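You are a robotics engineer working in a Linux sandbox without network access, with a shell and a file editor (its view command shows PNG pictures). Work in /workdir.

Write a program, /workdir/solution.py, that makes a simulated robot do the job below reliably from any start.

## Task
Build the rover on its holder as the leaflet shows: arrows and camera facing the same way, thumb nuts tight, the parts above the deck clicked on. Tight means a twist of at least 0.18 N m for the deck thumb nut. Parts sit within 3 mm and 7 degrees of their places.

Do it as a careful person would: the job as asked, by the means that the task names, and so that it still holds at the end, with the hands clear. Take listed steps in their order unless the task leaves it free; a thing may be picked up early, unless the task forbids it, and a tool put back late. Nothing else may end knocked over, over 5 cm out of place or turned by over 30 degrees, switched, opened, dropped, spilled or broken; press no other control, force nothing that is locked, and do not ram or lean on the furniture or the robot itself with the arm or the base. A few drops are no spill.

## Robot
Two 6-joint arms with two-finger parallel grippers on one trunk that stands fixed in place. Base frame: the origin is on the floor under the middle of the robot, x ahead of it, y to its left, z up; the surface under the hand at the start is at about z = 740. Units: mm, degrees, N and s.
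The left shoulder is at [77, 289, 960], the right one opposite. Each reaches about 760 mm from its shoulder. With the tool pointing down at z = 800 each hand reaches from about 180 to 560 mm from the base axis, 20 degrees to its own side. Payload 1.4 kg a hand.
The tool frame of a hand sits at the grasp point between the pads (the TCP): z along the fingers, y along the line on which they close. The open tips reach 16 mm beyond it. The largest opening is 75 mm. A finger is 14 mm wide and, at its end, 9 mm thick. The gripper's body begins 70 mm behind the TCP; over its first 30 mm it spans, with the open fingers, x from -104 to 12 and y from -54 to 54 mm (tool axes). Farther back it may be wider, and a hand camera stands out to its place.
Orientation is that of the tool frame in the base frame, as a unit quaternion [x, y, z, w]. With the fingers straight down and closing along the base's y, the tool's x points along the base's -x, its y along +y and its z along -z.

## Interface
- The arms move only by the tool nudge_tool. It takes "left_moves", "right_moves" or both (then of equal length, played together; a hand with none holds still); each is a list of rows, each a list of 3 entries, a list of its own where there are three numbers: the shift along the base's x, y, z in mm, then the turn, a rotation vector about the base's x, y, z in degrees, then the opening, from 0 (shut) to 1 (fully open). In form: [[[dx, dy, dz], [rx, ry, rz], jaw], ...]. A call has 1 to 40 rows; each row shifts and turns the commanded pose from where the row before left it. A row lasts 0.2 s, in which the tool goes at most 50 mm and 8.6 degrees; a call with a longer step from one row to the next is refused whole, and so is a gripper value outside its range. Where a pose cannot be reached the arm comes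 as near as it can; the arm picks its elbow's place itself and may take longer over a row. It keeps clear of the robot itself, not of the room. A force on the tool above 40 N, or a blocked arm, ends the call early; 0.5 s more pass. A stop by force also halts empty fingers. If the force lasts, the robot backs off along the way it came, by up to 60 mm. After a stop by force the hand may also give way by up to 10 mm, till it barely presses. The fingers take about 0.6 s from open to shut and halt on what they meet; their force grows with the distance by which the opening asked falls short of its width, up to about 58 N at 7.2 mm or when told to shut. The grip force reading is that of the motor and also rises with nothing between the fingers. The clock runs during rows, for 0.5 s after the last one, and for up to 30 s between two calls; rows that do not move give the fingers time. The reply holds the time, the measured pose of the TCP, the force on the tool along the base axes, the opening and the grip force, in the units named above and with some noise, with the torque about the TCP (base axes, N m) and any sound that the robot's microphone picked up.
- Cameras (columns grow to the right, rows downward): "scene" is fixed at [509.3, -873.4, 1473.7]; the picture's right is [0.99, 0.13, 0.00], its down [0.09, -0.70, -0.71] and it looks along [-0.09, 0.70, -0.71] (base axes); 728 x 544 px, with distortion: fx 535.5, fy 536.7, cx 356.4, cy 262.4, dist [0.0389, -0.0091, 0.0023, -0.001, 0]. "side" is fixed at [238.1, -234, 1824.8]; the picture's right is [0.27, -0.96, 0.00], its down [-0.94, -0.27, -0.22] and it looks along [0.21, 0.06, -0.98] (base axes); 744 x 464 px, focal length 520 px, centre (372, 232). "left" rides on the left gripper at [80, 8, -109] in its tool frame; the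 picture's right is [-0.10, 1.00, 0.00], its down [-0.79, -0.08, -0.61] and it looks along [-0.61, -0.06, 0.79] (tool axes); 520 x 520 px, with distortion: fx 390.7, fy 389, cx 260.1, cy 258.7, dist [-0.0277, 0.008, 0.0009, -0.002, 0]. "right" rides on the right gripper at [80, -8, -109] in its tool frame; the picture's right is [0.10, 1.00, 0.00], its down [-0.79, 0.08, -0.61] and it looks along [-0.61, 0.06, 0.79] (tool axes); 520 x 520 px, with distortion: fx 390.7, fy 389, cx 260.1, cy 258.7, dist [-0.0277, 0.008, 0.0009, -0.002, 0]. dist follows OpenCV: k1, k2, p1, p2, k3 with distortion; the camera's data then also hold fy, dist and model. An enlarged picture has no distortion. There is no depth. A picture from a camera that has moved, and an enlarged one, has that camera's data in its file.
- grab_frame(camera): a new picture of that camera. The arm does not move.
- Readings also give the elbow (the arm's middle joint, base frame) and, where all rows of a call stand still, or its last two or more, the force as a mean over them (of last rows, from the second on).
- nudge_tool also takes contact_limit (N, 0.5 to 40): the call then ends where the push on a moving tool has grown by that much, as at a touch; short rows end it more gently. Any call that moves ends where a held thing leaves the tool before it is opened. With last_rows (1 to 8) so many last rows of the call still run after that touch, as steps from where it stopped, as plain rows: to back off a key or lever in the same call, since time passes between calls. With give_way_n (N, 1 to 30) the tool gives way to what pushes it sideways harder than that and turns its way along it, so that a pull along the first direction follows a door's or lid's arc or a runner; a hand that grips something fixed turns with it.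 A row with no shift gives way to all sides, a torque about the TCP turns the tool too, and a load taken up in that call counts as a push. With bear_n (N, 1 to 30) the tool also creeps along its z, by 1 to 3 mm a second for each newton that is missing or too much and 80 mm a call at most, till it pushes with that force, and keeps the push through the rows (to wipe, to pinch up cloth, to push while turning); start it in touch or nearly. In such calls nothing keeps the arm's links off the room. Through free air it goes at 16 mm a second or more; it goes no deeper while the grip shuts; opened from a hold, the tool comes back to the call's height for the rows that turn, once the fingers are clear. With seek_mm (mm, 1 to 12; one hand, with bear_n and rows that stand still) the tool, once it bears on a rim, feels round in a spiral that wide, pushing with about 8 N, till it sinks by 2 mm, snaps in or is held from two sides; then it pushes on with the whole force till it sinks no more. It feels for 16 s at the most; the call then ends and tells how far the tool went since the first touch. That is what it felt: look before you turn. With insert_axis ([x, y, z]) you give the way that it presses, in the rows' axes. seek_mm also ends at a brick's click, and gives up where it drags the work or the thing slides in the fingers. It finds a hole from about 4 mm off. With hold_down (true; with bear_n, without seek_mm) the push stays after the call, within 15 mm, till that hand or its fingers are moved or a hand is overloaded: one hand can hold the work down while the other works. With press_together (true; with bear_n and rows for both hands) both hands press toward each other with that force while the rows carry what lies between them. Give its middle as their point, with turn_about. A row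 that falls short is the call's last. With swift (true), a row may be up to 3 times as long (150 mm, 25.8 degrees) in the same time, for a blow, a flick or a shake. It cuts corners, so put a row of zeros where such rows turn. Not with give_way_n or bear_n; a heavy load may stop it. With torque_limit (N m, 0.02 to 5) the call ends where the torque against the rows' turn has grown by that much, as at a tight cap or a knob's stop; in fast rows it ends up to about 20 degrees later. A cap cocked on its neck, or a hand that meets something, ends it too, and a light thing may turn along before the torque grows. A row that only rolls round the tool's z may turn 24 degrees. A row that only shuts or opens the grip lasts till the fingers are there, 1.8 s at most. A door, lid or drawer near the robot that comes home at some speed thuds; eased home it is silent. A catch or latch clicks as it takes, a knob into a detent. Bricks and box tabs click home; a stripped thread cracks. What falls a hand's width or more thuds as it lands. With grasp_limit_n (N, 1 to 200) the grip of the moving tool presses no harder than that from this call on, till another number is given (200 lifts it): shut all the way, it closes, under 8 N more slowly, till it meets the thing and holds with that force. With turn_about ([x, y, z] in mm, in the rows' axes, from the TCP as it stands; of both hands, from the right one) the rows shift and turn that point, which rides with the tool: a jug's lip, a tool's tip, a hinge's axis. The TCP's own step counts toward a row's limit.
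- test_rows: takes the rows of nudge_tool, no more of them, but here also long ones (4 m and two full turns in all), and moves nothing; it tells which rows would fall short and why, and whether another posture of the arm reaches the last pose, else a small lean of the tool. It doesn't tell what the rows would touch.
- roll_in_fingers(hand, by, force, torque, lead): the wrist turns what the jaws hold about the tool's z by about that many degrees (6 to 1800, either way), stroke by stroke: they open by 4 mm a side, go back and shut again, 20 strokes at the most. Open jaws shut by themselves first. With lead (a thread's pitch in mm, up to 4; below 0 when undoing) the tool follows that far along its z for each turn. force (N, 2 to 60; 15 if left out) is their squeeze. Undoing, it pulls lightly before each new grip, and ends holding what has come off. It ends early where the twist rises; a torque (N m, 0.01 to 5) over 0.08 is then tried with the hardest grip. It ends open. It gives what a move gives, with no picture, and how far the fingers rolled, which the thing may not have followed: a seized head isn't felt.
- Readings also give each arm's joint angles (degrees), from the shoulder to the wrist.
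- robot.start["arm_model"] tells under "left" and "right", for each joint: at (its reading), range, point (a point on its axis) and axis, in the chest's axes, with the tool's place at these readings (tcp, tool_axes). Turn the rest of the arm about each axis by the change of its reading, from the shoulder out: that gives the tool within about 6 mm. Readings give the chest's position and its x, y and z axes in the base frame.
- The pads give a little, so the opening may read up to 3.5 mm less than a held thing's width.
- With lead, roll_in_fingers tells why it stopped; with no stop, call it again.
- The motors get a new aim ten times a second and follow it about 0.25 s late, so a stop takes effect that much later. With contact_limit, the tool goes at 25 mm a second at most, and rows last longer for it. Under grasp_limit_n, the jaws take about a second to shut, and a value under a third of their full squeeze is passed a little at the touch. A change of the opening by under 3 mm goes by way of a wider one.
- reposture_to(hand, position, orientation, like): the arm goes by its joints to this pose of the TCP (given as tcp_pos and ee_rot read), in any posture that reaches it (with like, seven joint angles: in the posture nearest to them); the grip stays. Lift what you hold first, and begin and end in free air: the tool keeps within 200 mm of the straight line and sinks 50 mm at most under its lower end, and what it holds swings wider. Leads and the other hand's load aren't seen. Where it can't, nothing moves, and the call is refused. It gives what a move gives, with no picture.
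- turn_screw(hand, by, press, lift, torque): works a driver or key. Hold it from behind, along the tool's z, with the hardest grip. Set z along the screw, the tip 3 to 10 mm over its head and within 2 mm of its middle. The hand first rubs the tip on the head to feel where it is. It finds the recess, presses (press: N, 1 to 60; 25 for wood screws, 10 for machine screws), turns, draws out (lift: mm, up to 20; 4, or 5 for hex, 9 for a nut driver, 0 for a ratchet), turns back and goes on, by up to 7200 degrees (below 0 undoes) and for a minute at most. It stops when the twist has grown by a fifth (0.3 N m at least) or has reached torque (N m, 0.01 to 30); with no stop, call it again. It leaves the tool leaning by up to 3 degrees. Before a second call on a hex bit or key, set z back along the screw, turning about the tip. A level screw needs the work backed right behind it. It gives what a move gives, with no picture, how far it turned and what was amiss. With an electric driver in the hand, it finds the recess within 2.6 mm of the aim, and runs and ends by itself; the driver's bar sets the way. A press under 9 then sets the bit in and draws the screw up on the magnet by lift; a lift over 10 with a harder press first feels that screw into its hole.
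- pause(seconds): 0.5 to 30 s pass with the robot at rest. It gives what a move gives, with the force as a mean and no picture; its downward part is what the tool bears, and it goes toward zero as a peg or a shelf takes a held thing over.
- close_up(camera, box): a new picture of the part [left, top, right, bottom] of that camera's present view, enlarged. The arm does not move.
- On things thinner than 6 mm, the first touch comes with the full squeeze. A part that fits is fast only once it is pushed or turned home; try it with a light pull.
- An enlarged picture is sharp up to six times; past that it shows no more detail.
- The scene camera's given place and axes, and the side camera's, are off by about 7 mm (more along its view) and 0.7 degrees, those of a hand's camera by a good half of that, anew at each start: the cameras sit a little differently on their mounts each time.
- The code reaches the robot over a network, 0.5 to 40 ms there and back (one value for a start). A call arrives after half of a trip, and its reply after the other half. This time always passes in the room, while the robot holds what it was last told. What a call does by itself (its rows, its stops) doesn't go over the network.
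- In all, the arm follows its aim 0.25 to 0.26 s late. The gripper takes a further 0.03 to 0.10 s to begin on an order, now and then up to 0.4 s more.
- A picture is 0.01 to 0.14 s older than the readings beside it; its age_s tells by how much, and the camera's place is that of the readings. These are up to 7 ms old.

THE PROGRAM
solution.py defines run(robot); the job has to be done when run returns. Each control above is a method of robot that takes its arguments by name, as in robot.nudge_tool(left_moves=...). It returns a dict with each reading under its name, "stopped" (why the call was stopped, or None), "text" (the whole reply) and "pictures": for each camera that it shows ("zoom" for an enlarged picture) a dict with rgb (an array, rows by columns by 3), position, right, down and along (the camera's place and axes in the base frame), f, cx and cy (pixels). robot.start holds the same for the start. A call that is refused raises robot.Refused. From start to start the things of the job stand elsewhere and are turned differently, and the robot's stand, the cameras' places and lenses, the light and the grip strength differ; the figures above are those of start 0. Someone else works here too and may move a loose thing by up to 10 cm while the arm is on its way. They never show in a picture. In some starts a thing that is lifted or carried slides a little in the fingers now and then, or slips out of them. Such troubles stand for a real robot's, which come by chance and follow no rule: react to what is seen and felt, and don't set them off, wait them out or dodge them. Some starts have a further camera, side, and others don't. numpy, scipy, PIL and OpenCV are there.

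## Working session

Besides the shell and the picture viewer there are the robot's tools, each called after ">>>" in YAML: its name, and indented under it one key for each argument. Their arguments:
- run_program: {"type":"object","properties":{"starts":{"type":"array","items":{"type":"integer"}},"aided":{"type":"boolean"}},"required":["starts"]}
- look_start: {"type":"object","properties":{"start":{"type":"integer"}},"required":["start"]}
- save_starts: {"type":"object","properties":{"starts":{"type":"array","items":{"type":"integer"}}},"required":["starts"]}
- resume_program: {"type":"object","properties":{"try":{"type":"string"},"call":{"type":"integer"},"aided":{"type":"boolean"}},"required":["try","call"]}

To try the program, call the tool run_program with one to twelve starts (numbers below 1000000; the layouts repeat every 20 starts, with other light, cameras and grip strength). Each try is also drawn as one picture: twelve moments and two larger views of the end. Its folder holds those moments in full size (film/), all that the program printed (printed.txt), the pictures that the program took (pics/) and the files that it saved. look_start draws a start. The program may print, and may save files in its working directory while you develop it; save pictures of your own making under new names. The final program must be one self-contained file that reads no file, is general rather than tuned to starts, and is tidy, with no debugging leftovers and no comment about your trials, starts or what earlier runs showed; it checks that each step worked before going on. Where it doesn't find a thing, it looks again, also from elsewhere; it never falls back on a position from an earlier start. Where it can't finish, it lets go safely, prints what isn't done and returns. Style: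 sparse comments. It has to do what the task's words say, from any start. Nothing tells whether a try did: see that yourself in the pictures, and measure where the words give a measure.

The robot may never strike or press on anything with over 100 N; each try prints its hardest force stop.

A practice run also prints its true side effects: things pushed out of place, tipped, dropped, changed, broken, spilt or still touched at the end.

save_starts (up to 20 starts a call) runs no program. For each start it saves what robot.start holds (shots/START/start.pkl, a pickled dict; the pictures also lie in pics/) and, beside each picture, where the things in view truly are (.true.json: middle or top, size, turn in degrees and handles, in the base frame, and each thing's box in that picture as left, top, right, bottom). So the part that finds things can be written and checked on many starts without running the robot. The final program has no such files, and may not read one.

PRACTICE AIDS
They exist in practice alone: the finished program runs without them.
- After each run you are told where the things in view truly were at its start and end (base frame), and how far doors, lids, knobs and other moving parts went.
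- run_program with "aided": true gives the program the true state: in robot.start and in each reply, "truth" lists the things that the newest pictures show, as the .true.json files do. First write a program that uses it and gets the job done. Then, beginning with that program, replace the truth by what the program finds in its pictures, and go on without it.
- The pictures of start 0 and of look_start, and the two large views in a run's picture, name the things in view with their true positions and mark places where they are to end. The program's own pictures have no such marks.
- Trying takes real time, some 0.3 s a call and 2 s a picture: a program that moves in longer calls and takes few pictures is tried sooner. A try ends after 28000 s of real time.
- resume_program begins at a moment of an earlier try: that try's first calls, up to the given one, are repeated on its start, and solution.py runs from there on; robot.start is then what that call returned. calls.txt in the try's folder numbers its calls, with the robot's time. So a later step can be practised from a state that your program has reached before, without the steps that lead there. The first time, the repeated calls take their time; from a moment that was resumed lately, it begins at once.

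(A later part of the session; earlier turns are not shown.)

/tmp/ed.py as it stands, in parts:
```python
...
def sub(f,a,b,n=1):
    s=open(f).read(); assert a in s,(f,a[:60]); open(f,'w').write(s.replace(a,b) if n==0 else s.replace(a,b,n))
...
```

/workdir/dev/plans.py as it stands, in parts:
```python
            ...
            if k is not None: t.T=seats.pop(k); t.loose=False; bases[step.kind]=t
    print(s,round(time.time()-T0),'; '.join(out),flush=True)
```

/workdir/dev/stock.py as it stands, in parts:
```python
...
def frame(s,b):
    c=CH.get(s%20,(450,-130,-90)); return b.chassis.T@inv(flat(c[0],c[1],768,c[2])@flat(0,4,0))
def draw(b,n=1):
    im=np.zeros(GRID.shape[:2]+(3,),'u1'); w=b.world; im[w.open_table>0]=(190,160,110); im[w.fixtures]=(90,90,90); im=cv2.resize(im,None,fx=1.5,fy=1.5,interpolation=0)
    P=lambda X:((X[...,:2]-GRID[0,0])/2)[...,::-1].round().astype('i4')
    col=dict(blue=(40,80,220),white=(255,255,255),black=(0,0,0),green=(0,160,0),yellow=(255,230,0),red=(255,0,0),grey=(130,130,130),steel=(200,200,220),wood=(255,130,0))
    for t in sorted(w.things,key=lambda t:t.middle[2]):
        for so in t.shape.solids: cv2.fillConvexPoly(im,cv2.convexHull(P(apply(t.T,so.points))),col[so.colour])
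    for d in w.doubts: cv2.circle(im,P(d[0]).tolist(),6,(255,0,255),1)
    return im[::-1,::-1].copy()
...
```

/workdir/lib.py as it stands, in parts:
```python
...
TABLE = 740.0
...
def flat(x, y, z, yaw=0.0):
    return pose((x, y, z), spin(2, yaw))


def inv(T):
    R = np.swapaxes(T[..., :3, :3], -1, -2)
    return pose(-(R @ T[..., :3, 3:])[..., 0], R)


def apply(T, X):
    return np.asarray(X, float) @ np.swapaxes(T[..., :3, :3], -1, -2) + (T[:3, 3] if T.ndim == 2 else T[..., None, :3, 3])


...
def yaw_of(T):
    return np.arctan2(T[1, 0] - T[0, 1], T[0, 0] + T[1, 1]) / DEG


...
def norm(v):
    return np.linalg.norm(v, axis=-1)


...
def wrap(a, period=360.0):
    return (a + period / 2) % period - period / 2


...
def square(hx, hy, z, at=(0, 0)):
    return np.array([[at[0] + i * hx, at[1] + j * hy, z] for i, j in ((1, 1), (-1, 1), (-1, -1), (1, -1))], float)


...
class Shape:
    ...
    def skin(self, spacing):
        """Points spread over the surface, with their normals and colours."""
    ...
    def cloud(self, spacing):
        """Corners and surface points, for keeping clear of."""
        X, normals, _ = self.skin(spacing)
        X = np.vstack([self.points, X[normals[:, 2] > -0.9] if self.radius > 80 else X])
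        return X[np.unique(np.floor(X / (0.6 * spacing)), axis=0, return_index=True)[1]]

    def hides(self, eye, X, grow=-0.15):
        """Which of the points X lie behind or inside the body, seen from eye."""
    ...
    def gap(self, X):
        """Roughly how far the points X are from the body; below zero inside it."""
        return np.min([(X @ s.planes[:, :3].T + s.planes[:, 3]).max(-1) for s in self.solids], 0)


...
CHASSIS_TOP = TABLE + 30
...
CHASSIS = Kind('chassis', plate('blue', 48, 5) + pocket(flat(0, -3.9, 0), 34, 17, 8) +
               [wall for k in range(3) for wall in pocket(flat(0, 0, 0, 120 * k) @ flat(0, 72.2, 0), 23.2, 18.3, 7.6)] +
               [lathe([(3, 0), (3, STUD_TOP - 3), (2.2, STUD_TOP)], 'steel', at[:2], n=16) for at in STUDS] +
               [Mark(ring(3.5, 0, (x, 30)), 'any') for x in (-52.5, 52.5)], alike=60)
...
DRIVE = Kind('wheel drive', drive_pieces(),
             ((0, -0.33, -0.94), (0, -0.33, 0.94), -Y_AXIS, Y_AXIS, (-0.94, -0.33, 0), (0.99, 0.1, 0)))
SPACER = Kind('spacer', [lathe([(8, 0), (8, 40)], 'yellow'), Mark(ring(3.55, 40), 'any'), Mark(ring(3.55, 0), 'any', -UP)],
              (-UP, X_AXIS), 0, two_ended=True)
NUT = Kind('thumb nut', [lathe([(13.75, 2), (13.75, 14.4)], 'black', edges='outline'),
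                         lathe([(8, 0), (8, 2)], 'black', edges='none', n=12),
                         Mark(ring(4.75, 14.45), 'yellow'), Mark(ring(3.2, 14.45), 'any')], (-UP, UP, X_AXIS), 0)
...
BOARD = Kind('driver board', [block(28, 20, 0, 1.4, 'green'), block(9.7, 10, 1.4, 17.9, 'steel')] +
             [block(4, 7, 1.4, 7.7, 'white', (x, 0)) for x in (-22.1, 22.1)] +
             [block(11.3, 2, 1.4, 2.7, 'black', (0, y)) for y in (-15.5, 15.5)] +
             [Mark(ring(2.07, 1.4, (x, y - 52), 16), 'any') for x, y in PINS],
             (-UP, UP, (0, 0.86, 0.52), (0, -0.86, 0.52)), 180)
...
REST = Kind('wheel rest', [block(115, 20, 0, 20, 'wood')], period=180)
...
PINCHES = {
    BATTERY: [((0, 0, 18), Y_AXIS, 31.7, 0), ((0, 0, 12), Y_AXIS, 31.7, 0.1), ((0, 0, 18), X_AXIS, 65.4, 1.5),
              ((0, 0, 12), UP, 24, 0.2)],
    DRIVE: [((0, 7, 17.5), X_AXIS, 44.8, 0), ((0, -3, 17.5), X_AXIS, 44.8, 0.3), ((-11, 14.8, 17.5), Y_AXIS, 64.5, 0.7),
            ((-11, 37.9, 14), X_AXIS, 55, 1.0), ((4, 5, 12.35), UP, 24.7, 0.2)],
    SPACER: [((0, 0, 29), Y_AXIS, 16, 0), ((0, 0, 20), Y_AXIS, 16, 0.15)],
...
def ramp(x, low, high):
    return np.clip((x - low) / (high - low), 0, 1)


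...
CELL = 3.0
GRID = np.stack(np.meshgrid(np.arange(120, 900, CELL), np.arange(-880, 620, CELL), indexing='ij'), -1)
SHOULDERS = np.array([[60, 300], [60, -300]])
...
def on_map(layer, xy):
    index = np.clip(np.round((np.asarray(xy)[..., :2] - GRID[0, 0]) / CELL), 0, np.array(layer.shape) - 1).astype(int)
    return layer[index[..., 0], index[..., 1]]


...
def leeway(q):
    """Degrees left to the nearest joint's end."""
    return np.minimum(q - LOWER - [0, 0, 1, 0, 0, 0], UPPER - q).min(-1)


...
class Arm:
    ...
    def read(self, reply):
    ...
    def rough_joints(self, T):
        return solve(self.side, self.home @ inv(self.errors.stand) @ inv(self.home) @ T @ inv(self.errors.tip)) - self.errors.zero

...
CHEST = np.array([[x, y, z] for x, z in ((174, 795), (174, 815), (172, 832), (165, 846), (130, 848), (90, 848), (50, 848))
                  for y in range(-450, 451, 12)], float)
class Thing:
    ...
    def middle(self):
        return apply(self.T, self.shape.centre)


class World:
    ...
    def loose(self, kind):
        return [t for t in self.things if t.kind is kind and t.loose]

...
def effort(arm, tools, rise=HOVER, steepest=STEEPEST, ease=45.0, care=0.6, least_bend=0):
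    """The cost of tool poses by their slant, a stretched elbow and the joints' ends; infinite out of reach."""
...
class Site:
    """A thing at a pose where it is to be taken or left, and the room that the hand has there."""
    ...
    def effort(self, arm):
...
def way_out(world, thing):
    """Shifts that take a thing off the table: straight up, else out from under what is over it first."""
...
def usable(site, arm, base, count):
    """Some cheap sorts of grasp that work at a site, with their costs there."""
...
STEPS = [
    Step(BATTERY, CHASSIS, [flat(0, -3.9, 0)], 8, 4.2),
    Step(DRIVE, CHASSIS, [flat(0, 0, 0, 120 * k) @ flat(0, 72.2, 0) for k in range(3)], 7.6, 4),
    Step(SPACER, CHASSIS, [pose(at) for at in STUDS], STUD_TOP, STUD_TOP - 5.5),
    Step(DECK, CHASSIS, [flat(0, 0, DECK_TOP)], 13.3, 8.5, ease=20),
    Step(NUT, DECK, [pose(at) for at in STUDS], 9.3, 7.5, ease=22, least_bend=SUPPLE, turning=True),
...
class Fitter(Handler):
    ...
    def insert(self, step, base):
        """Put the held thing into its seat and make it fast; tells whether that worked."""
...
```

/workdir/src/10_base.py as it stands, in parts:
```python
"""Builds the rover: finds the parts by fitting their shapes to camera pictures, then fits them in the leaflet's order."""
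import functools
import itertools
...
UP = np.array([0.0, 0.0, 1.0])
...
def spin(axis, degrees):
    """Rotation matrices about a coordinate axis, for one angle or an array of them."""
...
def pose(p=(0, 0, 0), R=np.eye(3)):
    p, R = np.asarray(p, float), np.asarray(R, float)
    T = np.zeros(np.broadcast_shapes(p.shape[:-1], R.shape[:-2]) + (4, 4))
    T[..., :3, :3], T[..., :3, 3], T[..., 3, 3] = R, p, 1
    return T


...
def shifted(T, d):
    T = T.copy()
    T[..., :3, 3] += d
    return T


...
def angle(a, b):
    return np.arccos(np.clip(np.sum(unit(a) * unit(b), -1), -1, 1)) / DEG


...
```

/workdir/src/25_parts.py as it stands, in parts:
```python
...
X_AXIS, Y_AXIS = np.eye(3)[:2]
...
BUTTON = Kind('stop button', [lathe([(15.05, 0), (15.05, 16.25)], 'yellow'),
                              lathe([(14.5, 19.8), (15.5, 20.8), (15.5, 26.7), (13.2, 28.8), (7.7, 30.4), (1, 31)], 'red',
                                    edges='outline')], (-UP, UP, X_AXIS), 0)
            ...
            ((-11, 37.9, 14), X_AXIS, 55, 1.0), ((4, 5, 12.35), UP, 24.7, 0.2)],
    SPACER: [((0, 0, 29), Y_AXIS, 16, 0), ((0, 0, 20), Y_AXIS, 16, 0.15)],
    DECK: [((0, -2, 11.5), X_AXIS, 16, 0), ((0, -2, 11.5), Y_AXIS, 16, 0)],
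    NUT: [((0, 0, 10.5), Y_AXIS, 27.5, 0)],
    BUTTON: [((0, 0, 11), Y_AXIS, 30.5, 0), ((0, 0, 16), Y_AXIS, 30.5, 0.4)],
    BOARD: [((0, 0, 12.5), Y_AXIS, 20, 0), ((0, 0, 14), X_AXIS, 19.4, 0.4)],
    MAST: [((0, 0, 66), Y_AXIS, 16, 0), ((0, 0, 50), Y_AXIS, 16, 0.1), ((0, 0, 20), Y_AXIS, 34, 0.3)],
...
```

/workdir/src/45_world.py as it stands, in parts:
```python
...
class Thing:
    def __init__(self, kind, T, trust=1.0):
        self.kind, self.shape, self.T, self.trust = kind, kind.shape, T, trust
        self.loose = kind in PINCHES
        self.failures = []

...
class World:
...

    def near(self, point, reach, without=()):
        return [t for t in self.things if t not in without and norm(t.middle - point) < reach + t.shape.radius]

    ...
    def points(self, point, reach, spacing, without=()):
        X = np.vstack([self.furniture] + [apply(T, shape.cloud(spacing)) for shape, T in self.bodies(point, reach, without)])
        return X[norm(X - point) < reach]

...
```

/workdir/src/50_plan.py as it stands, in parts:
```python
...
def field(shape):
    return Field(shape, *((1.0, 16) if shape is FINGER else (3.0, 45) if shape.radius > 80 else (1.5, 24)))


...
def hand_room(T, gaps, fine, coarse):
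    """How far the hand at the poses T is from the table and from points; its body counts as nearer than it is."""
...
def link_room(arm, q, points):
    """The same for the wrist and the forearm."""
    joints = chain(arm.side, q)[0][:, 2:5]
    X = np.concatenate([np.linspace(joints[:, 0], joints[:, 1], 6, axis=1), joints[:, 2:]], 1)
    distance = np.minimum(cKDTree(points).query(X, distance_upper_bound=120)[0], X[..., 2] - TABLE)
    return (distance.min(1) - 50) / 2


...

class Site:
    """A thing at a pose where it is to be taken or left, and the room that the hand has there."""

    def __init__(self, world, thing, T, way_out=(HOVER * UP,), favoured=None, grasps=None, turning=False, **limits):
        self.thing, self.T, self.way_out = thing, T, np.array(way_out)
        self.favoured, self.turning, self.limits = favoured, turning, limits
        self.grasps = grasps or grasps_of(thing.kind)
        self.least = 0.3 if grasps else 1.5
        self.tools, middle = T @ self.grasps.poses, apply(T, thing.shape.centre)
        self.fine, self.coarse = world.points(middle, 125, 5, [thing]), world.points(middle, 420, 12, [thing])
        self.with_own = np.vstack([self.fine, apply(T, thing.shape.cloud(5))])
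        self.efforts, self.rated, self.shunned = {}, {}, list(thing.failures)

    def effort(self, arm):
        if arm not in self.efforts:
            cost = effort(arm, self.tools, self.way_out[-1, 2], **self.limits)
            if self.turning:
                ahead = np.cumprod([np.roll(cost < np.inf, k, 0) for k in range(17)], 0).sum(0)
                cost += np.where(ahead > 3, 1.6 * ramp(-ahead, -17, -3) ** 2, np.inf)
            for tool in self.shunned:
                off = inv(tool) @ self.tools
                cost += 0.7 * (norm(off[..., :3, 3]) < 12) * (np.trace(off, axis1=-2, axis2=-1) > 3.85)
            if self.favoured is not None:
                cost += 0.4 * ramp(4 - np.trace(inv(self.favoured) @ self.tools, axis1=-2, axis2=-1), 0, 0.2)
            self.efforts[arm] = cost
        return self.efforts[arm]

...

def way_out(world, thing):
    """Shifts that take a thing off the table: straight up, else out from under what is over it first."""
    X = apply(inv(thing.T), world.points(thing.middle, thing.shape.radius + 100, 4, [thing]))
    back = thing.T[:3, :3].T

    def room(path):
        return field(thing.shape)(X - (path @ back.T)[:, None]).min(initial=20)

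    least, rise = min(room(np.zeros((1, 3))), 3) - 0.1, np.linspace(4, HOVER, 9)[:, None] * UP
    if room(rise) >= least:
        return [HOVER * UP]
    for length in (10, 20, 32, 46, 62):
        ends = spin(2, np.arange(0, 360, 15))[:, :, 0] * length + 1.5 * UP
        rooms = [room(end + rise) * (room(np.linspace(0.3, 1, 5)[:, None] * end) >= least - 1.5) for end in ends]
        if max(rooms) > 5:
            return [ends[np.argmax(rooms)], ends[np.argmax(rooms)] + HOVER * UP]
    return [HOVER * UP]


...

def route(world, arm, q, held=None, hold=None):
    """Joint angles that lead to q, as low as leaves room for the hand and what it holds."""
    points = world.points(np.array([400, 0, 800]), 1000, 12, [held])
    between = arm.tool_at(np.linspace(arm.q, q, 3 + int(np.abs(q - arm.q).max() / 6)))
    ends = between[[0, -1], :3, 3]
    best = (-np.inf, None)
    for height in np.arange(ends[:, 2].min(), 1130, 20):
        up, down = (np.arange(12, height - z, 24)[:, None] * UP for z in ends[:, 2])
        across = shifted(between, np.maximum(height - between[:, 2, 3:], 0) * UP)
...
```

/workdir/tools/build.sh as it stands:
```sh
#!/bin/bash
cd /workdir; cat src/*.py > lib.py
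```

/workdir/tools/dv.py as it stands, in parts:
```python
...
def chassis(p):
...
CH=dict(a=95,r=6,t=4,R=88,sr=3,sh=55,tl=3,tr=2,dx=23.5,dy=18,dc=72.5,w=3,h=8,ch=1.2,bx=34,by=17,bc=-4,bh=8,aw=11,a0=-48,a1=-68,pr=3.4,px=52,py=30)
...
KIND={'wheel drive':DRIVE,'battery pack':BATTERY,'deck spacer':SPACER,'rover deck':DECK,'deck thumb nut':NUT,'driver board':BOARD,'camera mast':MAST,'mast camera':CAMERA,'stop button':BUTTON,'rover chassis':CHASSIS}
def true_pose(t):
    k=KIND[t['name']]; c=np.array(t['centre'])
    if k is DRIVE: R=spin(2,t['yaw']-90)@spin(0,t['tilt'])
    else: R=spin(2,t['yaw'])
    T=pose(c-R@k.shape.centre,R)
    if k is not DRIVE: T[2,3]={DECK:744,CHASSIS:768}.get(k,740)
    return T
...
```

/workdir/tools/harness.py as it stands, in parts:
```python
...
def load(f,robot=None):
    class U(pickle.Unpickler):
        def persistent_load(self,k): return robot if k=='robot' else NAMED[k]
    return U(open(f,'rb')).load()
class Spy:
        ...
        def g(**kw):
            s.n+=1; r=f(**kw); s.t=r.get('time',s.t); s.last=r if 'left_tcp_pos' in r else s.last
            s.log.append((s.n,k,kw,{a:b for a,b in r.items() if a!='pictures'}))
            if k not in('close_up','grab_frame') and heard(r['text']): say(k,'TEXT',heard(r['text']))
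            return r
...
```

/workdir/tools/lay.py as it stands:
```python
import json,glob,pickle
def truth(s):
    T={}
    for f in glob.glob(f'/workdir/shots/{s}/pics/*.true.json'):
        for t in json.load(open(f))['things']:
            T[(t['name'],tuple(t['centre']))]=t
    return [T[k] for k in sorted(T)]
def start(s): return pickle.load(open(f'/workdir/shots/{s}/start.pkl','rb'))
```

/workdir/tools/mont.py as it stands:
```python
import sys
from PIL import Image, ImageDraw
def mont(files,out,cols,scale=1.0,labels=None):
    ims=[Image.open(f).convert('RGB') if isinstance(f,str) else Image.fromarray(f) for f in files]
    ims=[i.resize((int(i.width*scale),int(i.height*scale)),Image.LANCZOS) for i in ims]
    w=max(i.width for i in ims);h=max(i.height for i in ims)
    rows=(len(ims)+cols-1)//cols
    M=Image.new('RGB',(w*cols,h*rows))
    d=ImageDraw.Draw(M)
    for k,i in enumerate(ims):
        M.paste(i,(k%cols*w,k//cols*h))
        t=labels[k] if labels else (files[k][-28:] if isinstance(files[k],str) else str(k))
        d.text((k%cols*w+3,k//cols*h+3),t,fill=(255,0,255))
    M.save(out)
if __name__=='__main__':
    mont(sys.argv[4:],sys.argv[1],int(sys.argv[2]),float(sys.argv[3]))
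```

```bash
cd /workdir; cat > dev/worlds.py <<'E'
from harness import *
from dv import KIND,true_pose,mont
from lay import truth
sys.path.insert(0,'dev'); from stock import frame,draw,CH
import glob
def world(s):
    own=True
    if os.path.exists(f'/tmp/w{s}.pkl'): b=load(f'/tmp/w{s}.pkl')
    elif os.path.exists(f'runs/033_start{s}/ck56.pkl'): b=load(f'runs/033_start{s}/ck56.pkl')
    else: b=load('/tmp/w1.pkl'); own=False
    w=b.world; b.__class__=Job; b.fitted={}; b.held=None
    c=CH.get(s%20,(450,-130,-90))
    if not own:
        F=frame(1,b); w.things=[b.chassis]; w.furniture=CHEST; w.doubts=[]; b.chassis.T=F@flat(c[0],c[1],768,c[2])@flat(0,4,0)
        w.open_table=CELL*distance_transform_edt((GRID[...,0]>175)&(GRID[...,0]<850)&(GRID[...,1]>-700)&(GRID[...,1]<480))
    elif abs(wrap(yaw_of(b.chassis.T)-c[2]))>20: b.chassis.T=b.chassis.T@flat(0,0,0,round(wrap(c[2]-yaw_of(b.chassis.T))/60)*60)
    F=frame(s,b); b.chassis.T[2,3]=CHASSIS_TOP
    for th in list(w.things):
        if th.loose and not [t for t in truth(s) if KIND.get(t['name']) is th.kind and norm(apply(F,t['centre'])-th.middle)<18]: w.things.remove(th)
    for t in truth(s):
        k=KIND.get(t['name'])
        if k in PINCHES and not [th for th in w.things if th.kind is k and norm(apply(F,t['centre'])-th.middle)<18]: w.things.append(Thing(k,F@true_pose(t)))
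    for th in w.things:
        th.failures=[]
        if th.loose and th.kind is not DRIVE or th.kind is REST: th.T[2,3]+=TABLE-apply(th.T,th.shape.points)[:,2].min()
    return b
if __name__=='__main__':
    ims=[]
    for s in range(20):
        b=world(s); ims.append(cv2.resize(draw(b)[20:,40:-40],None,fx=.6,fy=.6,interpolation=cv2.INTER_AREA))
        print(s,[(t.kind.name[-6:],'far',int(norm(t.middle[:2]-SHOULDERS).min()),int(t.middle[1])) for t in b.world.things if t.loose and norm(t.middle[:2]-SHOULDERS).min()>675],
          [(t.kind.name[-6:],'near',int(norm(t.middle[:2]-b.chassis.T[:2,3]))) for t in b.world.things if t.loose and norm(t.middle[:2]-b.chassis.T[:2,3])<150])
    mont(ims,'v/a.png',4,labels=[str(s) for s in range(20)])
E
./py dev/worlds.py
```

```text
0 [(' drive', 'far', 710, 134)] [(' board', 'near', 113)]
1 [] [('spacer', 'near', 135)]
2 [] [('mb nut', 'near', 143)]
3 [('button', 'far', 731, -558)] []
4 [(' drive', 'far', 695, 72)] []
5 [] [('spacer', 'near', 130)]
6 [] [('mb nut', 'near', 136), (' board', 'near', 148), ('mb nut', 'near', 119)]
7 [(' drive', 'far', 729, 123)] []
8 [(' drive', 'far', 700, 0)] [('spacer', 'near', 136)]
9 [] [('mb nut', 'near', 126)]
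10 [('mast', 'far', 724, -493), ('mb nut', 'far', 729, 150)] [('spacer', 'near', 142)]
11 [] [(' board', 'near', 105)]
12 [] [(' board', 'near', 124)]
13 [] [('spacer', 'near', 140), ('mb nut', 'near', 135)]
14 [] [('mb nut', 'near', 132)]
15 [] []
16 [] []
17 [] [('mb nut', 'near', 104)]
18 [('spacer', 'far', 688, 110)] [('mb nut', 'near', 129), (' board', 'near', 100)]
19 [] []
```

View /workdir/v/a.png

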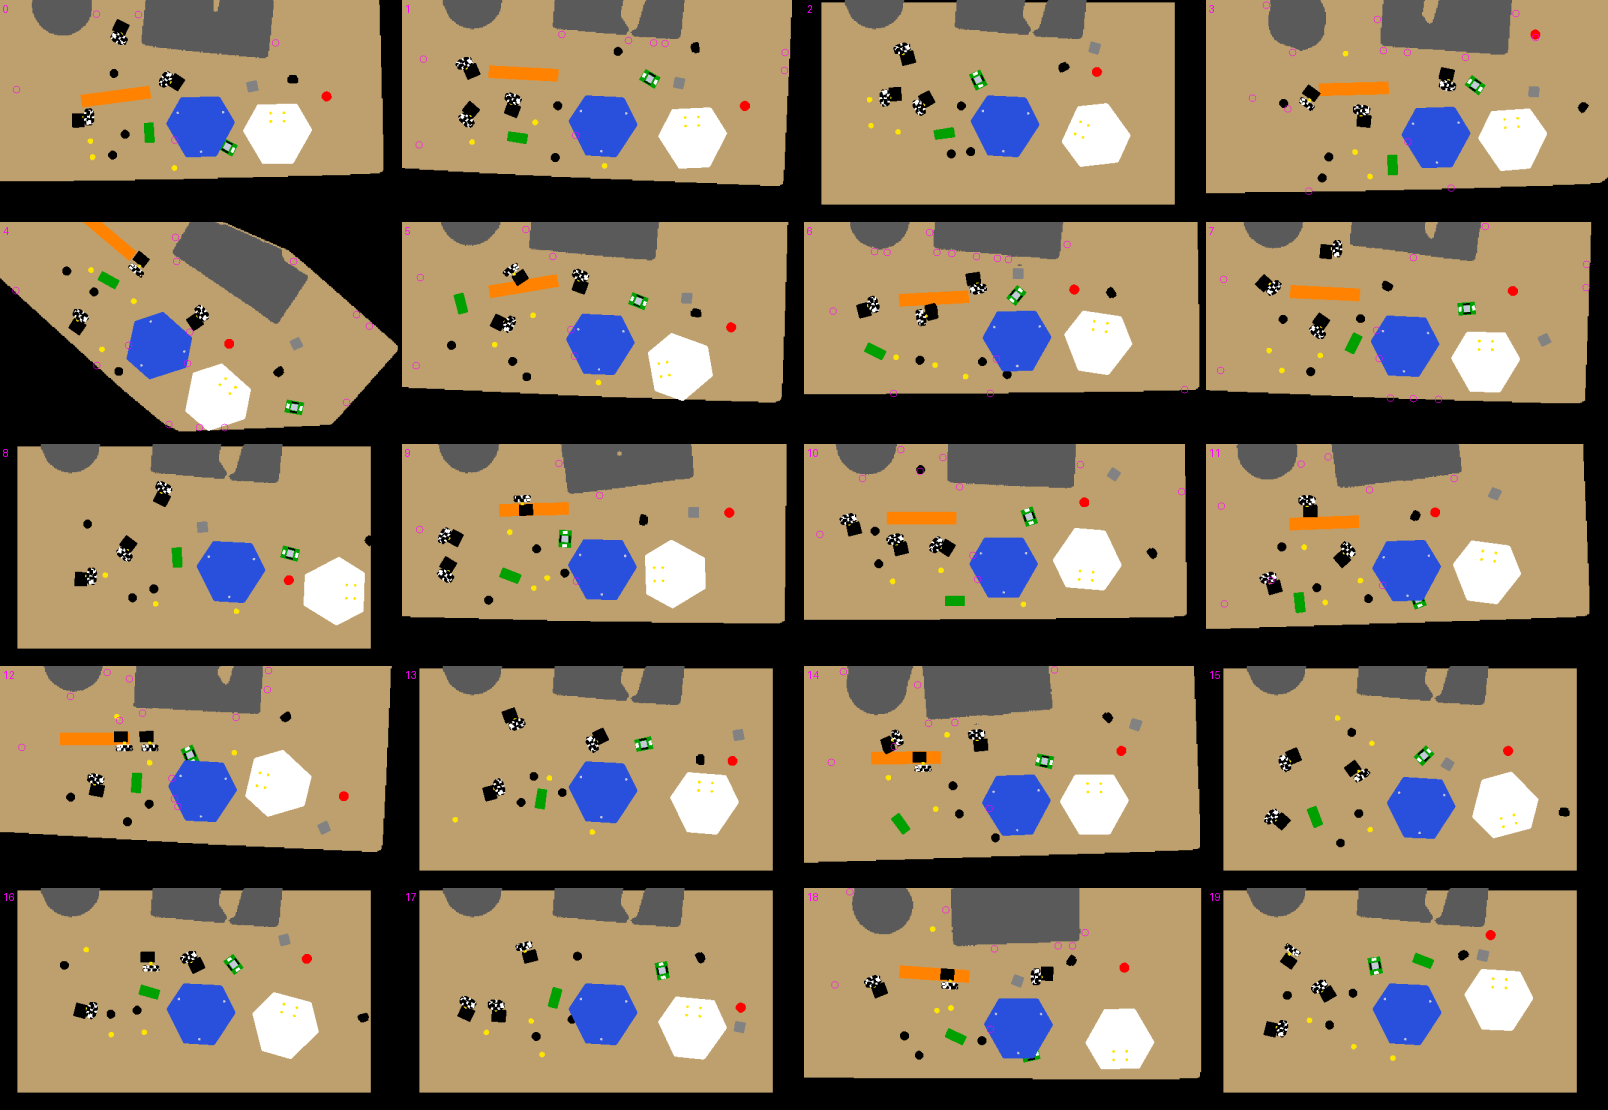

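```bash
cd /workdir; python3 - <<'E'
s=open('dev/plans.py').read()
a=s.index('def world(s)'); b=s.index("if __name__")
s=s[:a]+"from worlds import world\n"+s[b:]
s=s.replace("print(s,round(time.time()-T0),'; '.join(out),flush=True)","print(s,round(time.time()-T0),len(out),'; '.join(o for o in out if os.environ.get('ALL') or '*' in o or '(' in o or float(o.split(' c')[-1].strip('x'))>3.3),flush=True)")
open('dev/plans.py','w').write(s)
E
tools/build.sh; (./py dev/plans.py 0 1 2 3 4 5 6 7 8 9 > /tmp/p1.txt 2>&1 & sleep 2; ./py dev/plans.py 10 11 12 13 14 15 16 17 18 19 > /tmp/p2.txt 2>&1; wait); cat /tmp/p1.txt /tmp/p2.txt
```

```text
0 21 18  drive>:l55/56 c6.2; spacer:r1/0 c0.2 (3s); mb nut:l30/30 c4.6 (6s); ** board NONE [ 370. -218.  749.]**
1 15 19 spacer:r1/0 c0.2 (4s); mb nut>:r44/45 c5.2 (5s); camera>:r53/52 c3.7
2 16 21 button>:r30/30 c2.1 (5s); ** board NONE [593. -41. 749.]**
3 22 18 spacer:r1/0 c0.2 (8s); **button NONE [ 744. -559.  756.]**
4 19 17 attery:l31/30 c4.2;  drive>:l51/33 c5.3; spacer:l2/0 c0.2 (3s); mb nut:l22/23 c2.8 (10s); mb nut:l37/38 c5.4
5 15 19  drive>:l50/55 c5.9; spacer:r1/0 c0.2 (3s); mb nut>:l0/0 c2.4 (5s)
6 15 18 ** drive NONE [657. -36. 761.]**; spacer:r2/0 c0.2 (4s); mb nut>:l15/15 c1.9x (5s); ** board NONE [ 615. -168.  749.]**
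7 29 19  drive>:l34/33 c3.4; ** drive NONE [768. 124. 760.]**; mb nut:r22/23 c3.3 (11s); button>:r30/30 c2.5 (10s); camera>:r52/52 c4.3
8 20 18  drive>:l49/49 c4.0; spacer:r0/0 c0.2 (10s); spacer:r0/0 c0.3 (4s)
9 27 21  drive>:l32/49 c5.2; spacer:r1/0 c0.2 (5s); mb nut>:l1/0 c1.0 (3s); mb nut>:l0/0 c2.2 (6s); button>:r38/38 c2.8 (7s); ** board NONE [542.  -4. 749.]**
10 26 22  drive:r28/7 c1.2 (3s); spacer:r1/0 c0.2 (4s); **mb nut NONE [774. 150. 747.]**; button>:r38/38 c2.6 (7s); mast>:r60/60 c5.1
11 27 21  drive>:l35/34 c3.4; mb nut:r30/30 c4.0 (10s); ** board NONE [ 342. -167.  749.]**; camera:r38/37 c3.6
12 22 20 mb nut>:l0/0 c2.5 (10s); ** board NONE [562. -94. 749.]**; camera>:r53/52 c5.3
13 15 20  drive>:l56/56 c5.6;  drive>:l41/41 c4.6; mb nut>:l0/0 c2.0 (4s); ** board NONE [ 599. -267.  749.]**
14 10 20  drive>:l24/55 c8.6; spacer:r1/0 c0.3 (3s); **mb nut NONE [287. -99. 747.]**
15 14 17 spacer:r30/30 c2.2 (3s); mb nut>:l38/38 c3.5 (4s)
16 15 20 button>:r30/30 c2.4 (4s)
17 18 19  drive>:l36/49 c3.7; mb nut>:l45/45 c4.5 (7s); **mb nut NONE [421. -28. 747.]**
18 24 19 spacer:r8/7 c0.4 (4s); **spacer NONE [722. 110. 760.]**; mb nut>:l0/0 c1.0 (4s); button>:r30/30 c2.1 (7s); ** board NONE [ 303. -216.  749.]**
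19 17 18 spacer:r0/0 c0.2 (5s); mb nut:r23/23 c2.6 (4s); **button NONE [ 702. -410.  756.]**; ** board NONE [599. -25. 749.]**
```

```bash
cd /workdir; cat > dev/t.py <<'E'
from harness import *
sys.path.insert(0,'dev'); from worlds import world
def future(b,kind):
    w=b.world; bases={CHASSIS:b.chassis.T}
    for step in STEPS:
        if step.kind is kind: break
        for t,S in zip(w.loose(step.kind),step.seats): t.T=bases[step.base]@S; t.loose=False; bases[step.kind]=t.T
for s,kind,at in [(2,BOARD,(593,-41)),(13,BOARD,(599,-267)),(9,BOARD,(542,-4)),(6,BOARD,(615,-168)),(18,SPACER,(722,110)),(6,DRIVE,(657,-36)),(14,NUT,(287,-99)),(12,BOARD,(562,-94)),(7,DRIVE,(768,124))]:
  for fut in (0,1):
    b=world(s); w=b.world; th=min(w.loose(kind),key=lambda t:norm(t.middle[:2]-at))
    if fut: future(b,kind)
    site=Site(w,th,th.T,way_out(w,th)); g=site.grasps
    print(s,kind.name,fut,len(site.way_out),[(a.name,int(np.isfinite(site.effort(a)).sum()),[round(float(v),1) for v in usable(site,a,site.effort(a).min(0)+g.costs,3).values()]) for a in b.arms], round(float(th.shape.gap(apply(inv(th.T),w.furniture)).min())))
E
./py dev/t.py
```

```text
2 driver board 0 1 [('left', 0, []), ('right', 6, [1.6, 1.7, 2.0])] 292
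2 driver board 1 1 [('left', 0, []), ('right', 6, [])] 292
13 driver board 0 1 [('left', 0, []), ('right', 0, [])] 343
13 driver board 1 1 [('left', 0, []), ('right', 0, [])] 343
9 driver board 0 1 [('left', 6, []), ('right', 8, [2.0, 2.1])] 126
9 driver board 1 1 [('left', 6, []), ('right', 8, [])] 126
6 driver board 0 1 [('left', 0, []), ('right', 10, [])] 70
6 driver board 1 2 [('left', 0, []), ('right', 10, [])] 70
18 spacer 0 1 [('left', 61, []), ('right', 0, [])] 59
18 spacer 1 1 [('left', 61, []), ('right', 0, [])] 59
6 wheel drive 0 1 [('left', 2, []), ('right', 10, [])] 64
6 wheel drive 1 1 [('left', 2, []), ('right', 10, [])] 64
14 thumb nut 0 1 [('left', 367, [1.0, 1.1, 0.7]), ('right', 492, [0.5, 0.7, 0.8])] 98
14 thumb nut 1 1 [('left', 367, []), ('right', 492, [])] 98
12 driver board 0 2 [('left', 0, []), ('right', 8, [])] 86
12 driver board 1 2 [('left', 0, []), ('right', 8, [])] 86
7 wheel drive 0 1 [('left', 1, []), ('right', 0, [])] 28
7 wheel drive 1 1 [('left', 1, []), ('right', 0, [])] 28
```

```bash
cd /workdir; sed -n '/== thumb nut/,$p' runs/033_start1/say.txt | cut -c1-150 | awk 'NR<=200' | grep -v -E "refit|noticed|hunt" | tail -90 | cut -c1-140; sed -n 64,137p src/20_shape.py
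```

```text
421 == thumb nut [335.5 32.5 742.2] right seat 0 1.24 1.11 0.00 801.40
425 at grasp [-1.6 -0.1 10.2 -0.2 -1.0 0.5] 0.98 0.98
427 at grasp [-1.3 0.4 -1.0 -0.2 -0.4 0.3] 0.97 0.98
428 closed -1.70
431 hold [-2.9 0.2 1.2 -0.1 -1.0 -0.0] 0.93 0.98 0.94
431 base [-1.8 0.9 2.0 -0.1 -0.1 0.2] 0.57 0.44
432    at [1.1 -0.7 4.3 -0.2 -0.4 0.3]
435 pull 6.30 
438    at [-0.9 -0.8 33.7 0.2 -0.0 0.0]
440 hold [-2.8 0.2 1.2 -0.3 -1.2 0.0] 0.93 0.98 0.94
440 base [-1.4 1.5 1.8 -0.1 -0.2 0.2] 0.56 0.43
441    at [-0.2 -2.0 4.2 -0.1 -0.3 0.3]
444 pull 7.04 
447    at [-1.6 -0.4 33.1 0.2 -0.5 0.3]
449 hold [-2.9 0.2 1.2 -0.2 -1.2 -0.0] 0.93 0.98 0.94
449 base [-1.8 1.1 2.0 -0.1 -0.1 0.3] 0.56 0.43
450    at [-0.3 0.6 4.4 -0.1 -0.3 0.7]
453 pull 8.02 
456    at [-0.1 -2.1 32.8 0.2 -0.5 -0.1]
458 hold [-3.0 0.2 1.4 -0.1 -1.2 -0.0] 0.94 0.98 0.94
458 base [-1.5 1.1 1.6 -0.1 -0.2 0.2] 0.56 0.46
459    at [0.1 -0.6 4.7 -0.4 -0.5 0.4]
462 pull 5.48 
465    at [-1.0 -2.5 32.0 0.1 -0.6 0.3]
467 hold [-2.9 0.2 1.2 -0.2 -1.3 -0.0] 0.93 0.98 0.94
467 base [-1.7 1.2 2.0 -0.1 -0.1 0.3] 0.58 0.43
468    at [0.6 0.7 4.2 -0.2 -0.6 0.8]
471 pull 5.53 
474    at [-2.5 -1.4 32.7 0.2 -0.6 0.3]
476 hold [-2.8 0.2 1.1 -0.3 -1.3 0.0] 0.93 0.98 0.94
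476 base [-1.2 1.3 1.9 -0.1 -0.2 0.3] 0.57 0.44
477    at [-0.3 0.7 4.5 -0.1 -0.4 0.6]
480 pull 6.46 
483    at [-0.7 -1.1 33.2 0.1 -0.4 0.3]
485 hold [-2.9 0.1 1.2 -0.2 -1.1 0.0] 0.93 0.98 0.94
485 base [-1.7 1.4 2.0 -0.1 -0.1 0.2] 0.57 0.46
486    at [0.4 -1.1 4.3 -0.3 -0.6 0.3]
489 pull 7.38 
492    at [-2.0 -1.7 32.8 0.2 -0.5 0.1]
494 hold [-2.6 0.1 1.2 -0.2 -2.2 -0.0] 0.93 0.98 0.94
494 base [-2.0 2.6 1.8 -0.1 -0.1 -0.1] 0.55 0.47
495    at [0.5 -0.9 4.7 -0.3 -0.5 0.1]
498 pull 5.93 
501    at [-1.7 -1.0 32.1 0.2 -0.5 0.1]
503 hold [-2.6 0.1 1.3 -0.1 -2.3 -0.0] 0.92 0.98 0.94
503 base [-1.6 2.2 1.9 -0.1 -0.1 -0.1] 0.54 0.48
504    at [0.0 -0.6 4.3 -0.1 -0.5 0.3]
507 pull 6.67 
510    at [-1.0 -2.6 32.6 0.1 -0.4 -0.1]
512 hold [-2.3 0.1 0.9 -0.2 -2.6 -0.0] 0.93 0.98 0.94
512 base [-1.3 2.4 1.9 -0.1 -0.2 -0.1] 0.54 0.46
513    at [0.7 -0.8 2.6 -0.2 -0.7 0.5]
516 pull 0.25 
521 regrip -1.40 0 [0.6 -2.6 1.2]
526 regrip -1.40 243 [-0.4 -2.0 0.9]
531 regrip -1.50 486 [0.5 -1.6 0.6]
536 regrip -1.70 729 [-0.7 -1.4 1.0]
541 regrip -1.60 972 [0.0 -2.1 0.6]
546 regrip -2.00 1215 [0.5 -1.7 0.5]
551 regrip -1.90 1458 [0.2 -1.7 -0.6]
556 regrip -1.80 1701 [-0.7 -1.2 -0.3]
561 regrip -2.20 1944 [-0.5 -1.4 -0.9]
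562 nudge_tool TEXT stopped in row 10 (right hand): the torque grew by the amount asked; the commanded pose is now the measured one
564 tighten -56.02 3.38 [-15.0 -4.0 43.0] 25.30
567 == thumb nut [510.6 16.5 743.8] left seat None 1.42 0.46 0.00 1247.60
570 search 0.01 0.00 0.63
570 LOST thumb nut [510.6 16.5 743.8]
class Shape:
    """Solids and marks that move as one body."""

    def __init__(self, pieces):
        self.pieces = pieces
        self.solids = [p for p in pieces if isinstance(p, Solid)]
        self.edges = np.concatenate([p.edges for p in pieces])
        self.sharp = np.concatenate([p.sharp for p in pieces])
        owner = np.concatenate([np.full(len(p.edges), i) for i, p in enumerate(pieces)])
        self.middles = np.array([p.points.mean(0) for p in pieces])[owner]
        self.colours = np.array([COLOURS.index(p.colour) for p in pieces])[owner]
        self.points = np.vstack([s.points for s in self.solids])
        self.centre = (self.points.min(0) + self.points.max(0)) / 2
        self.radius = norm(self.points - self.centre).max()
        self.balls = np.array([[*s.points.mean(0), norm(s.points - s.points.mean(0)).max()] for s in self.solids])

    @functools.lru_cache(maxsize=None)
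    def skin(self, spacing):
        """Points spread over the surface, with their normals and colours."""
        faces = np.concatenate([s.faces for s in self.solids])
        colours = np.concatenate([np.full(len(s.faces), COLOURS.index(s.colour)) for s in self.solids])
        sides = faces[:, 1:3] - faces[:, :1]
        area = np.cumsum(norm(np.cross(sides[:, 0], sides[:, 1]))) / 2
        k = np.searchsorted(area, np.arange(0, area[-1], spacing ** 2))
        u = np.arange(len(k))[:, None] * [0.7548777, 0.5698403] % 1
        u = np.where(u.sum(1, keepdims=True) > 1, 1 - u, u)
        X, normals, colours = faces[k, 0] + np.einsum('ij,ijk->ik', u, sides[k]), faces[k, 3], colours[k]
        for mark in self.pieces:
            if isinstance(mark, Mark):
                sense = np.cross(mark.edges[:, 1] - mark.points, X[:, None] - mark.points) @ mark.normal
                on = (np.abs((X - mark.points[0]) @ mark.normal) < 0.2) & (np.abs(np.sign(sense).sum(1)) == len(mark.points))
                colours[on] = COLOURS.index(mark.colour)
        bare = self.gap(X + 0.3 * normals) > 0
        return X[bare], normals[bare], colours[bare]

    @functools.lru_cache(maxsize=None)
    def cloud(self, spacing):
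        """Corners and surface points, for keeping clear of."""
        X, normals, _ = self.skin(spacing)
        X = np.vstack([self.points, X[normals[:, 2] > -0.9] if self.radius > 80 else X])
        return X[np.unique(np.floor(X / (0.6 * spacing)), axis=0, return_index=True)[1]]

    def hides(self, eye, X, grow=-0.15):
        """Which of the points X lie behind or inside the body, seen from eye."""
        rays, to = X - eye, self.balls[:, :3] - eye
        near = np.sum(to * to, 1)[:, None] - (to @ unit(rays).T) ** 2 < (self.balls[:, 3:] + max(grow, 0)) ** 2
        out = np.zeros(len(X), bool)
        for k in np.nonzero(near.any(1))[0]:
            planes, which = self.solids[k].planes, np.nonzero(near[k] & ~out)[0]
            room = grow - planes[:, :3] @ eye - planes[:, 3]
            rate = (planes[:, :3] / (room[:, None] + 1e-9)) @ rays[which].T
            enter = rate[room < 0].min(0, initial=np.inf)
            out[which] = (enter > 1) & (enter > rate[room >= 0].max(0, initial=0))
        return out

    def gap(self, X):
        """Roughly how far the points X are from the body; below zero inside it."""
        return np.min([(X @ s.planes[:, :3].T + s.planes[:, 3]).max(-1) for s in self.solids], 0)


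class Field:
    """The distance to a shape, looked up on a grid; it levels off at the margin."""

    def __init__(self, shape, cell, margin):
        self.low, self.cell = shape.points.min(0) - margin, cell
        axes = [np.arange(low, high + margin, cell) for low, high in zip(self.low, shape.points.max(0))]
        outside = np.array([shape.gap(layer) > cell / 4 for layer in np.stack(np.meshgrid(*axes, indexing='ij'), -1)])
        self.values = np.minimum(cell * distance_transform_edt(outside), margin - cell).astype(np.float32)

    def __call__(self, X):
        index = (X * np.float32(1 / self.cell) + np.float32(0.5 - self.low / self.cell)).astype(np.int32)
        return self.values.take(np.ravel_multi_index(np.moveaxis(index, -1, 0), self.values.shape, mode='clip'))
```

```bash
cd /workdir; cp -r src /tmp/src_bak_1530; cat tools/ed.py
cat > /tmp/e.py <<'E'
from ed import *
P='src/25_parts.py'
sub(P,"SPACER: [((0, 0, 29), Y_AXIS, 16, 0), ((0, 0, 20), Y_AXIS, 16, 0.15)],","SPACER: [((0, 0, 29), Y_AXIS, 16, 0), ((0, 0, 20), Y_AXIS, 16, 0.15), ((0, 0, 35), Y_AXIS, 16, 0.5)],")
sub(P,"((0, 0, 16), Y_AXIS, 30.5, 0.4)],","((0, 0, 16), Y_AXIS, 30.5, 0.4), ((0, 0, 24), Y_AXIS, 31, 1.2)],")
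sub(P,"BOARD: [((0, 0, 12.5), Y_AXIS, 20, 0), ((0, 0, 14), X_AXIS, 19.4, 0.4)],","BOARD: [((0, 0, 12.5), Y_AXIS, 20, 0), ((0, 0, 15), Y_AXIS, 20, 0.3), ((0, 0, 14), X_AXIS, 19.4, 0.4)],")

F='src/50_plan.py'
sub(F,"def way_out(world, thing):",'''def takeable(world, arms, thing):
    site = Site(world, thing, thing.T, way_out(world, thing))
    return any(min(usable(site, arm, site.effort(arm).min(0) + site.grasps.costs, 3).values(), default=9) < 4.5 for arm in arms)


def way_out(world, thing):''')
sub(F,"def route(world, arm, q,",'''def fingertip_poses(thing):
    """Tool poses that set the shut fingertips on top of a thing, with a cost for pressing far from its middle."""
    X, normals, _ = thing.shape.skin(2.5)
    X = X[(normals @ thing.T[2, :3] > 0.75) & ~thing.shape.hides(apply(inv(thing.T), thing.middle + 500 * UP), X)]
    X = apply(thing.T, X)
    support = (norm((X[:, None] - X) * [1, 1, 2]) < 6).sum(1)
    costs = 1.5 * (norm(X[:, :2] - thing.middle[:2]) / thing.shape.radius) ** 2 + 1.5 * ramp(-support, -15, -3)
    order = np.argsort(costs)
    order = order[np.sort(np.unique(np.floor(X[order] / 8), axis=0, return_index=True)[1])[:24]]
    way, slant, roll = (g.ravel() for g in np.meshgrid(range(0, 360, 20), (12, 28, 42, 53, 61), range(0, 360, 30)))
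    R = spin(2, way) @ spin(1, 180 - slant) @ spin(2, roll)
    corners = square(7, 2.75, 15.4) @ R.transpose(0, 2, 1)
    weights = np.exp(-corners[..., 2:])
    lowest = (corners * weights).sum(1) / weights.sum(1)
    return pose(X[order, None] - lowest, R).reshape(-1, 4, 4), np.repeat(costs[order], len(R))


def drag_shifts(world, arms, thing, rover):
    """Shifts along which a thing can slide, with a cost for ending far from the arms or close to other things."""
    X = apply(inv(thing.T), world.points(thing.middle, thing.shape.radius + 110, 5, [thing]))
    shifts = np.vstack([spin(2, np.arange(0, 360, 15))[:, :, 0] * length for length in (25, 50, 80)])
    path = np.linspace(0, 1, 7)[:, None, None] * shifts @ thing.T[:3, :3]
    room = field(thing.shape)(X - path[:, :, None]).min(-1, initial=22)
    ends = thing.middle + shifts
    free = (room.min(0) >= np.minimum(room[0], 5) - 1.6) & (on_map(world.open_table, ends) > thing.shape.radius)
    costs = (2 * ramp(-room[-1], -22, 0) + 2 * ramp(-norm(ends[:, :2] - rover[:2, 3]), -200, -100) +
             np.maximum(norm(ends[:, None, :2] - SHOULDERS).min(1) - 470, 0) / 30)
    for k in [k for k in np.argsort(costs) if free[k]][:8]:
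        moved = Thing(thing.kind, shifted(thing.T, shifts[k]))
        costs[k] -= 1.5 * takeable(world.changed([thing], [moved]), arms, moved)
    return shifts[free], costs[free]


def best_drag(world, arms, thing, rover, favoured=None):
    """How to draw a thing into the open with the fingertips: the arm, the tool's pose, its way in, and the shift."""
    fine, coarse = world.points(thing.middle, 190, 5, [thing]), world.points(thing.middle, 460, 12, [thing])
    near = np.vstack([fine[norm(fine - thing.middle) < 110], apply(thing.T, thing.shape.cloud(4))])
    shifts, outcomes = drag_shifts(world, arms, thing, rover)
    tools, pressing = fingertip_poses(thing)
    pressing = pressing + sum(0.7 * resembles(tool, tools) for tool in thing.failures)
    if favoured is not None:
        pressing = pressing + 0.6 * turned_from(favoured, tools)
    best, limit = None, np.inf
    for arm in arms if len(shifts) else ():
        costs = pressing + effort(arm, tools, 22, ease=60)
        order = np.argsort(costs)[:min(np.isfinite(costs).sum(), 6000)]
        tried = 0
        for some in np.array_split(order, 1 + len(order) // 150) if len(order) else ():
            if costs[some[0]] + outcomes.min() >= limit or tried > 24:
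                break
            rooms = hand_room(shifted(tools[some], 6 * UP), 0, near, coarse)
            for k, room in list(zip(some[rooms > 2.5], rooms[rooms > 2.5]))[::3][:6]:
                tried += 1
                tool, ways = tools[k], np.array([24 * UP, -24 * tools[k, :3, 2] + 6 * UP])
                way = max(ways, key=lambda w: hand_room(pose(tool[:3, 3] + np.outer([0.5, 1], w), tool[:3, :3]), 0, near, coarse).min())
                path = pose(tool[:3, 3] + np.array([0.15, 0.4, 0.7, 1])[:, None, None] * shifts, tool[:3, :3])
                rooms = hand_room(path.reshape(-1, 4, 4), 0, fine, coarse).reshape(4, -1).min(0)
                able = (rooms > 2) & (leeway(arm.rough_joints(path)).min(0) > 1)
                total = np.where(able, costs[k] + outcomes + 1.5 * ramp(-rooms, -8, 0) ** 2, np.inf)
                if total.min() < limit and link_room(arm, arm.rough_joints(tool[None]), np.vstack([CHEST[:1], coarse]))[0] > 2:
                    best, limit = (arm, tool, way, shifts[np.argmin(total)]), total.min()
    return best


def route(world, arm, q,''')
sub(F,'''            for tool in self.shunned:
                off = inv(tool) @ self.tools
                cost += 0.7 * (norm(off[..., :3, 3]) < 12) * (np.trace(off, axis1=-2, axis2=-1) > 3.85)
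            if self.favoured is not None:
                cost += 0.4 * ramp(4 - np.trace(inv(self.favoured) @ self.tools, axis1=-2, axis2=-1), 0, 0.2)
''','''            cost += sum(0.7 * resembles(tool, self.tools) for tool in self.thing.failures)
            if self.favoured is not None:
                cost += 0.4 * turned_from(self.favoured, self.tools)
''')
sub(F,"self.efforts, self.rated, self.shunned = {}, {}, list(thing.failures)","self.efforts, self.rated = {}, {}")
sub(F,"class Site:",'''def turned_from(tool, tools):
    """From 0 for tools that point as this one does, to 1 from about 25 degrees on."""
    return ramp(3 - np.sum(tool[:3, :3] * tools[..., :3, :3], (-2, -1)), 0, 0.2)


def resembles(tool, tools):
    return (norm(tools[..., :3, 3] - tool[:3, 3]) < 12) & (turned_from(tool, tools) < 0.75)


class Site:''')

W='src/45_world.py'
sub(W,"    def near(self, point",'''    def changed(self, without, extra):
        """A copy with some things taken away and others added."""
        world = copy.copy(self)
        world.things = [t for t in self.things if t not in without] + extra
        return world

    def near(self, point''')
sub(W,"        self.failures = []","        self.failures, self.misses = [], 0")
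sub('src/10_base.py',"import functools","import copy\nimport functools")
E
./py /tmp/e.py; cat > dev/t.py <<'E'
from harness import *
sys.path.insert(0,'dev'); from worlds import world
for s,kind,at in [(0,BOARD,(370,-218)),(11,BOARD,(342,-167)),(12,BOARD,(562,-94)),(18,BOARD,(303,-216)),(17,NUT,(421,-28)),(6,NUT,(340,-140)),(10,NUT,(774,150)),(3,BUTTON,(744,-559)),(13,BOARD,(599,-267)),(6,BOARD,(615,-168)),(18,SPACER,(722,110)),(6,DRIVE,(657,-36)),(7,DRIVE,(768,124))]:
    b=world(s); w=b.world; th=min(w.loose(kind),key=lambda t:norm(t.middle[:2]-at)); out=[]
    for n in range(4):
        t0=time.time()
        if takeable(w,b.arms,th): out.append('OK'); break
        r=best_drag(w,b.arms,th,b.chassis.T)
        if not r: out.append(f'NONE {time.time()-t0:.0f}s'); break
        arm,tool,way,sh=r; out.append(f'{arm.name[0]} slant {angle(tool[:3,2],-UP):.0f} q{arm.rough_joints(tool).round()} at {apply(inv(th.T),apply(tool,[0,0,15.4])).round()} sh {sh[:2].round()} {time.time()-t0:.0f}s'); th.T=shifted(th.T,sh)
    print(s,kind.name,out,flush=True)
E
./py dev/t.py
```

```text
import re
def sub(f,a,b,n=1):
    s=open(f).read(); assert a in s,(f,a[:60]); open(f,'w').write(s.replace(a,b) if n==0 else s.replace(a,b,n))
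def between(f,a,b,new):
    s=open(f).read(); i=s.index(a); j=s.index(b,i) if b else len(s); open(f,'w').write(s[:i]+new+s[j:])
0 driver board ['OK']
11 driver board ['NONE 4s']
12 driver board ['r slant 12 q[19. 63. 60. 46. 86. 95.] at [-1.  5. 19.] sh [ 21. -77.] 8s', 'OK']
18 driver board ['NONE 4s']
17 thumb nut ['OK']
6 thumb nut ['OK']
10 thumb nut ['l slant 61 q[ 10.  89.  32.   6.  64. -76.] at [-15.  -0.  19.] sh [-21.  77.] 0s', 'l slant 53 q[ 4. 86. 32. 13. 93. 62.] at [ 7.  1. 19.] sh [-40.  69.] 1s', 'l slant 42 q[  6.  79.  40.  24.  94. -56.] at [ 1. -8. 18.] sh [-77.  21.] 1s', 'OK']
3 stop button ['r slant 61 q[-22.  77.  46.  -6.  90.  -2.] at [ 1. -3. 37.] sh [-69.  40.] 2s', 'OK']
13 driver board ['r slant 12 q[-2. 62. 60. 44. 83. 97.] at [ 3. -5. 19.] sh [-69. -40.] 1s', 'OK']
6 driver board ['r slant 12 q[ 7. 61. 60. 43. 82. 87.] at [ 2. -6. 19.] sh [-21. -77.] 3s', 'OK']
18 spacer ['OK']
6 wheel drive ['r slant 28 q[ 17.  61.  59.  29.  79. 100.] at [-6. 31. 43.] sh [-35. -35.] 4s', 'OK']
7 wheel drive ['l slant 53 q[ 13.  78.  45.   7. 102.  67.] at [-0. -2. 31.] sh [-69.  40.] 1s', 'OK']
```

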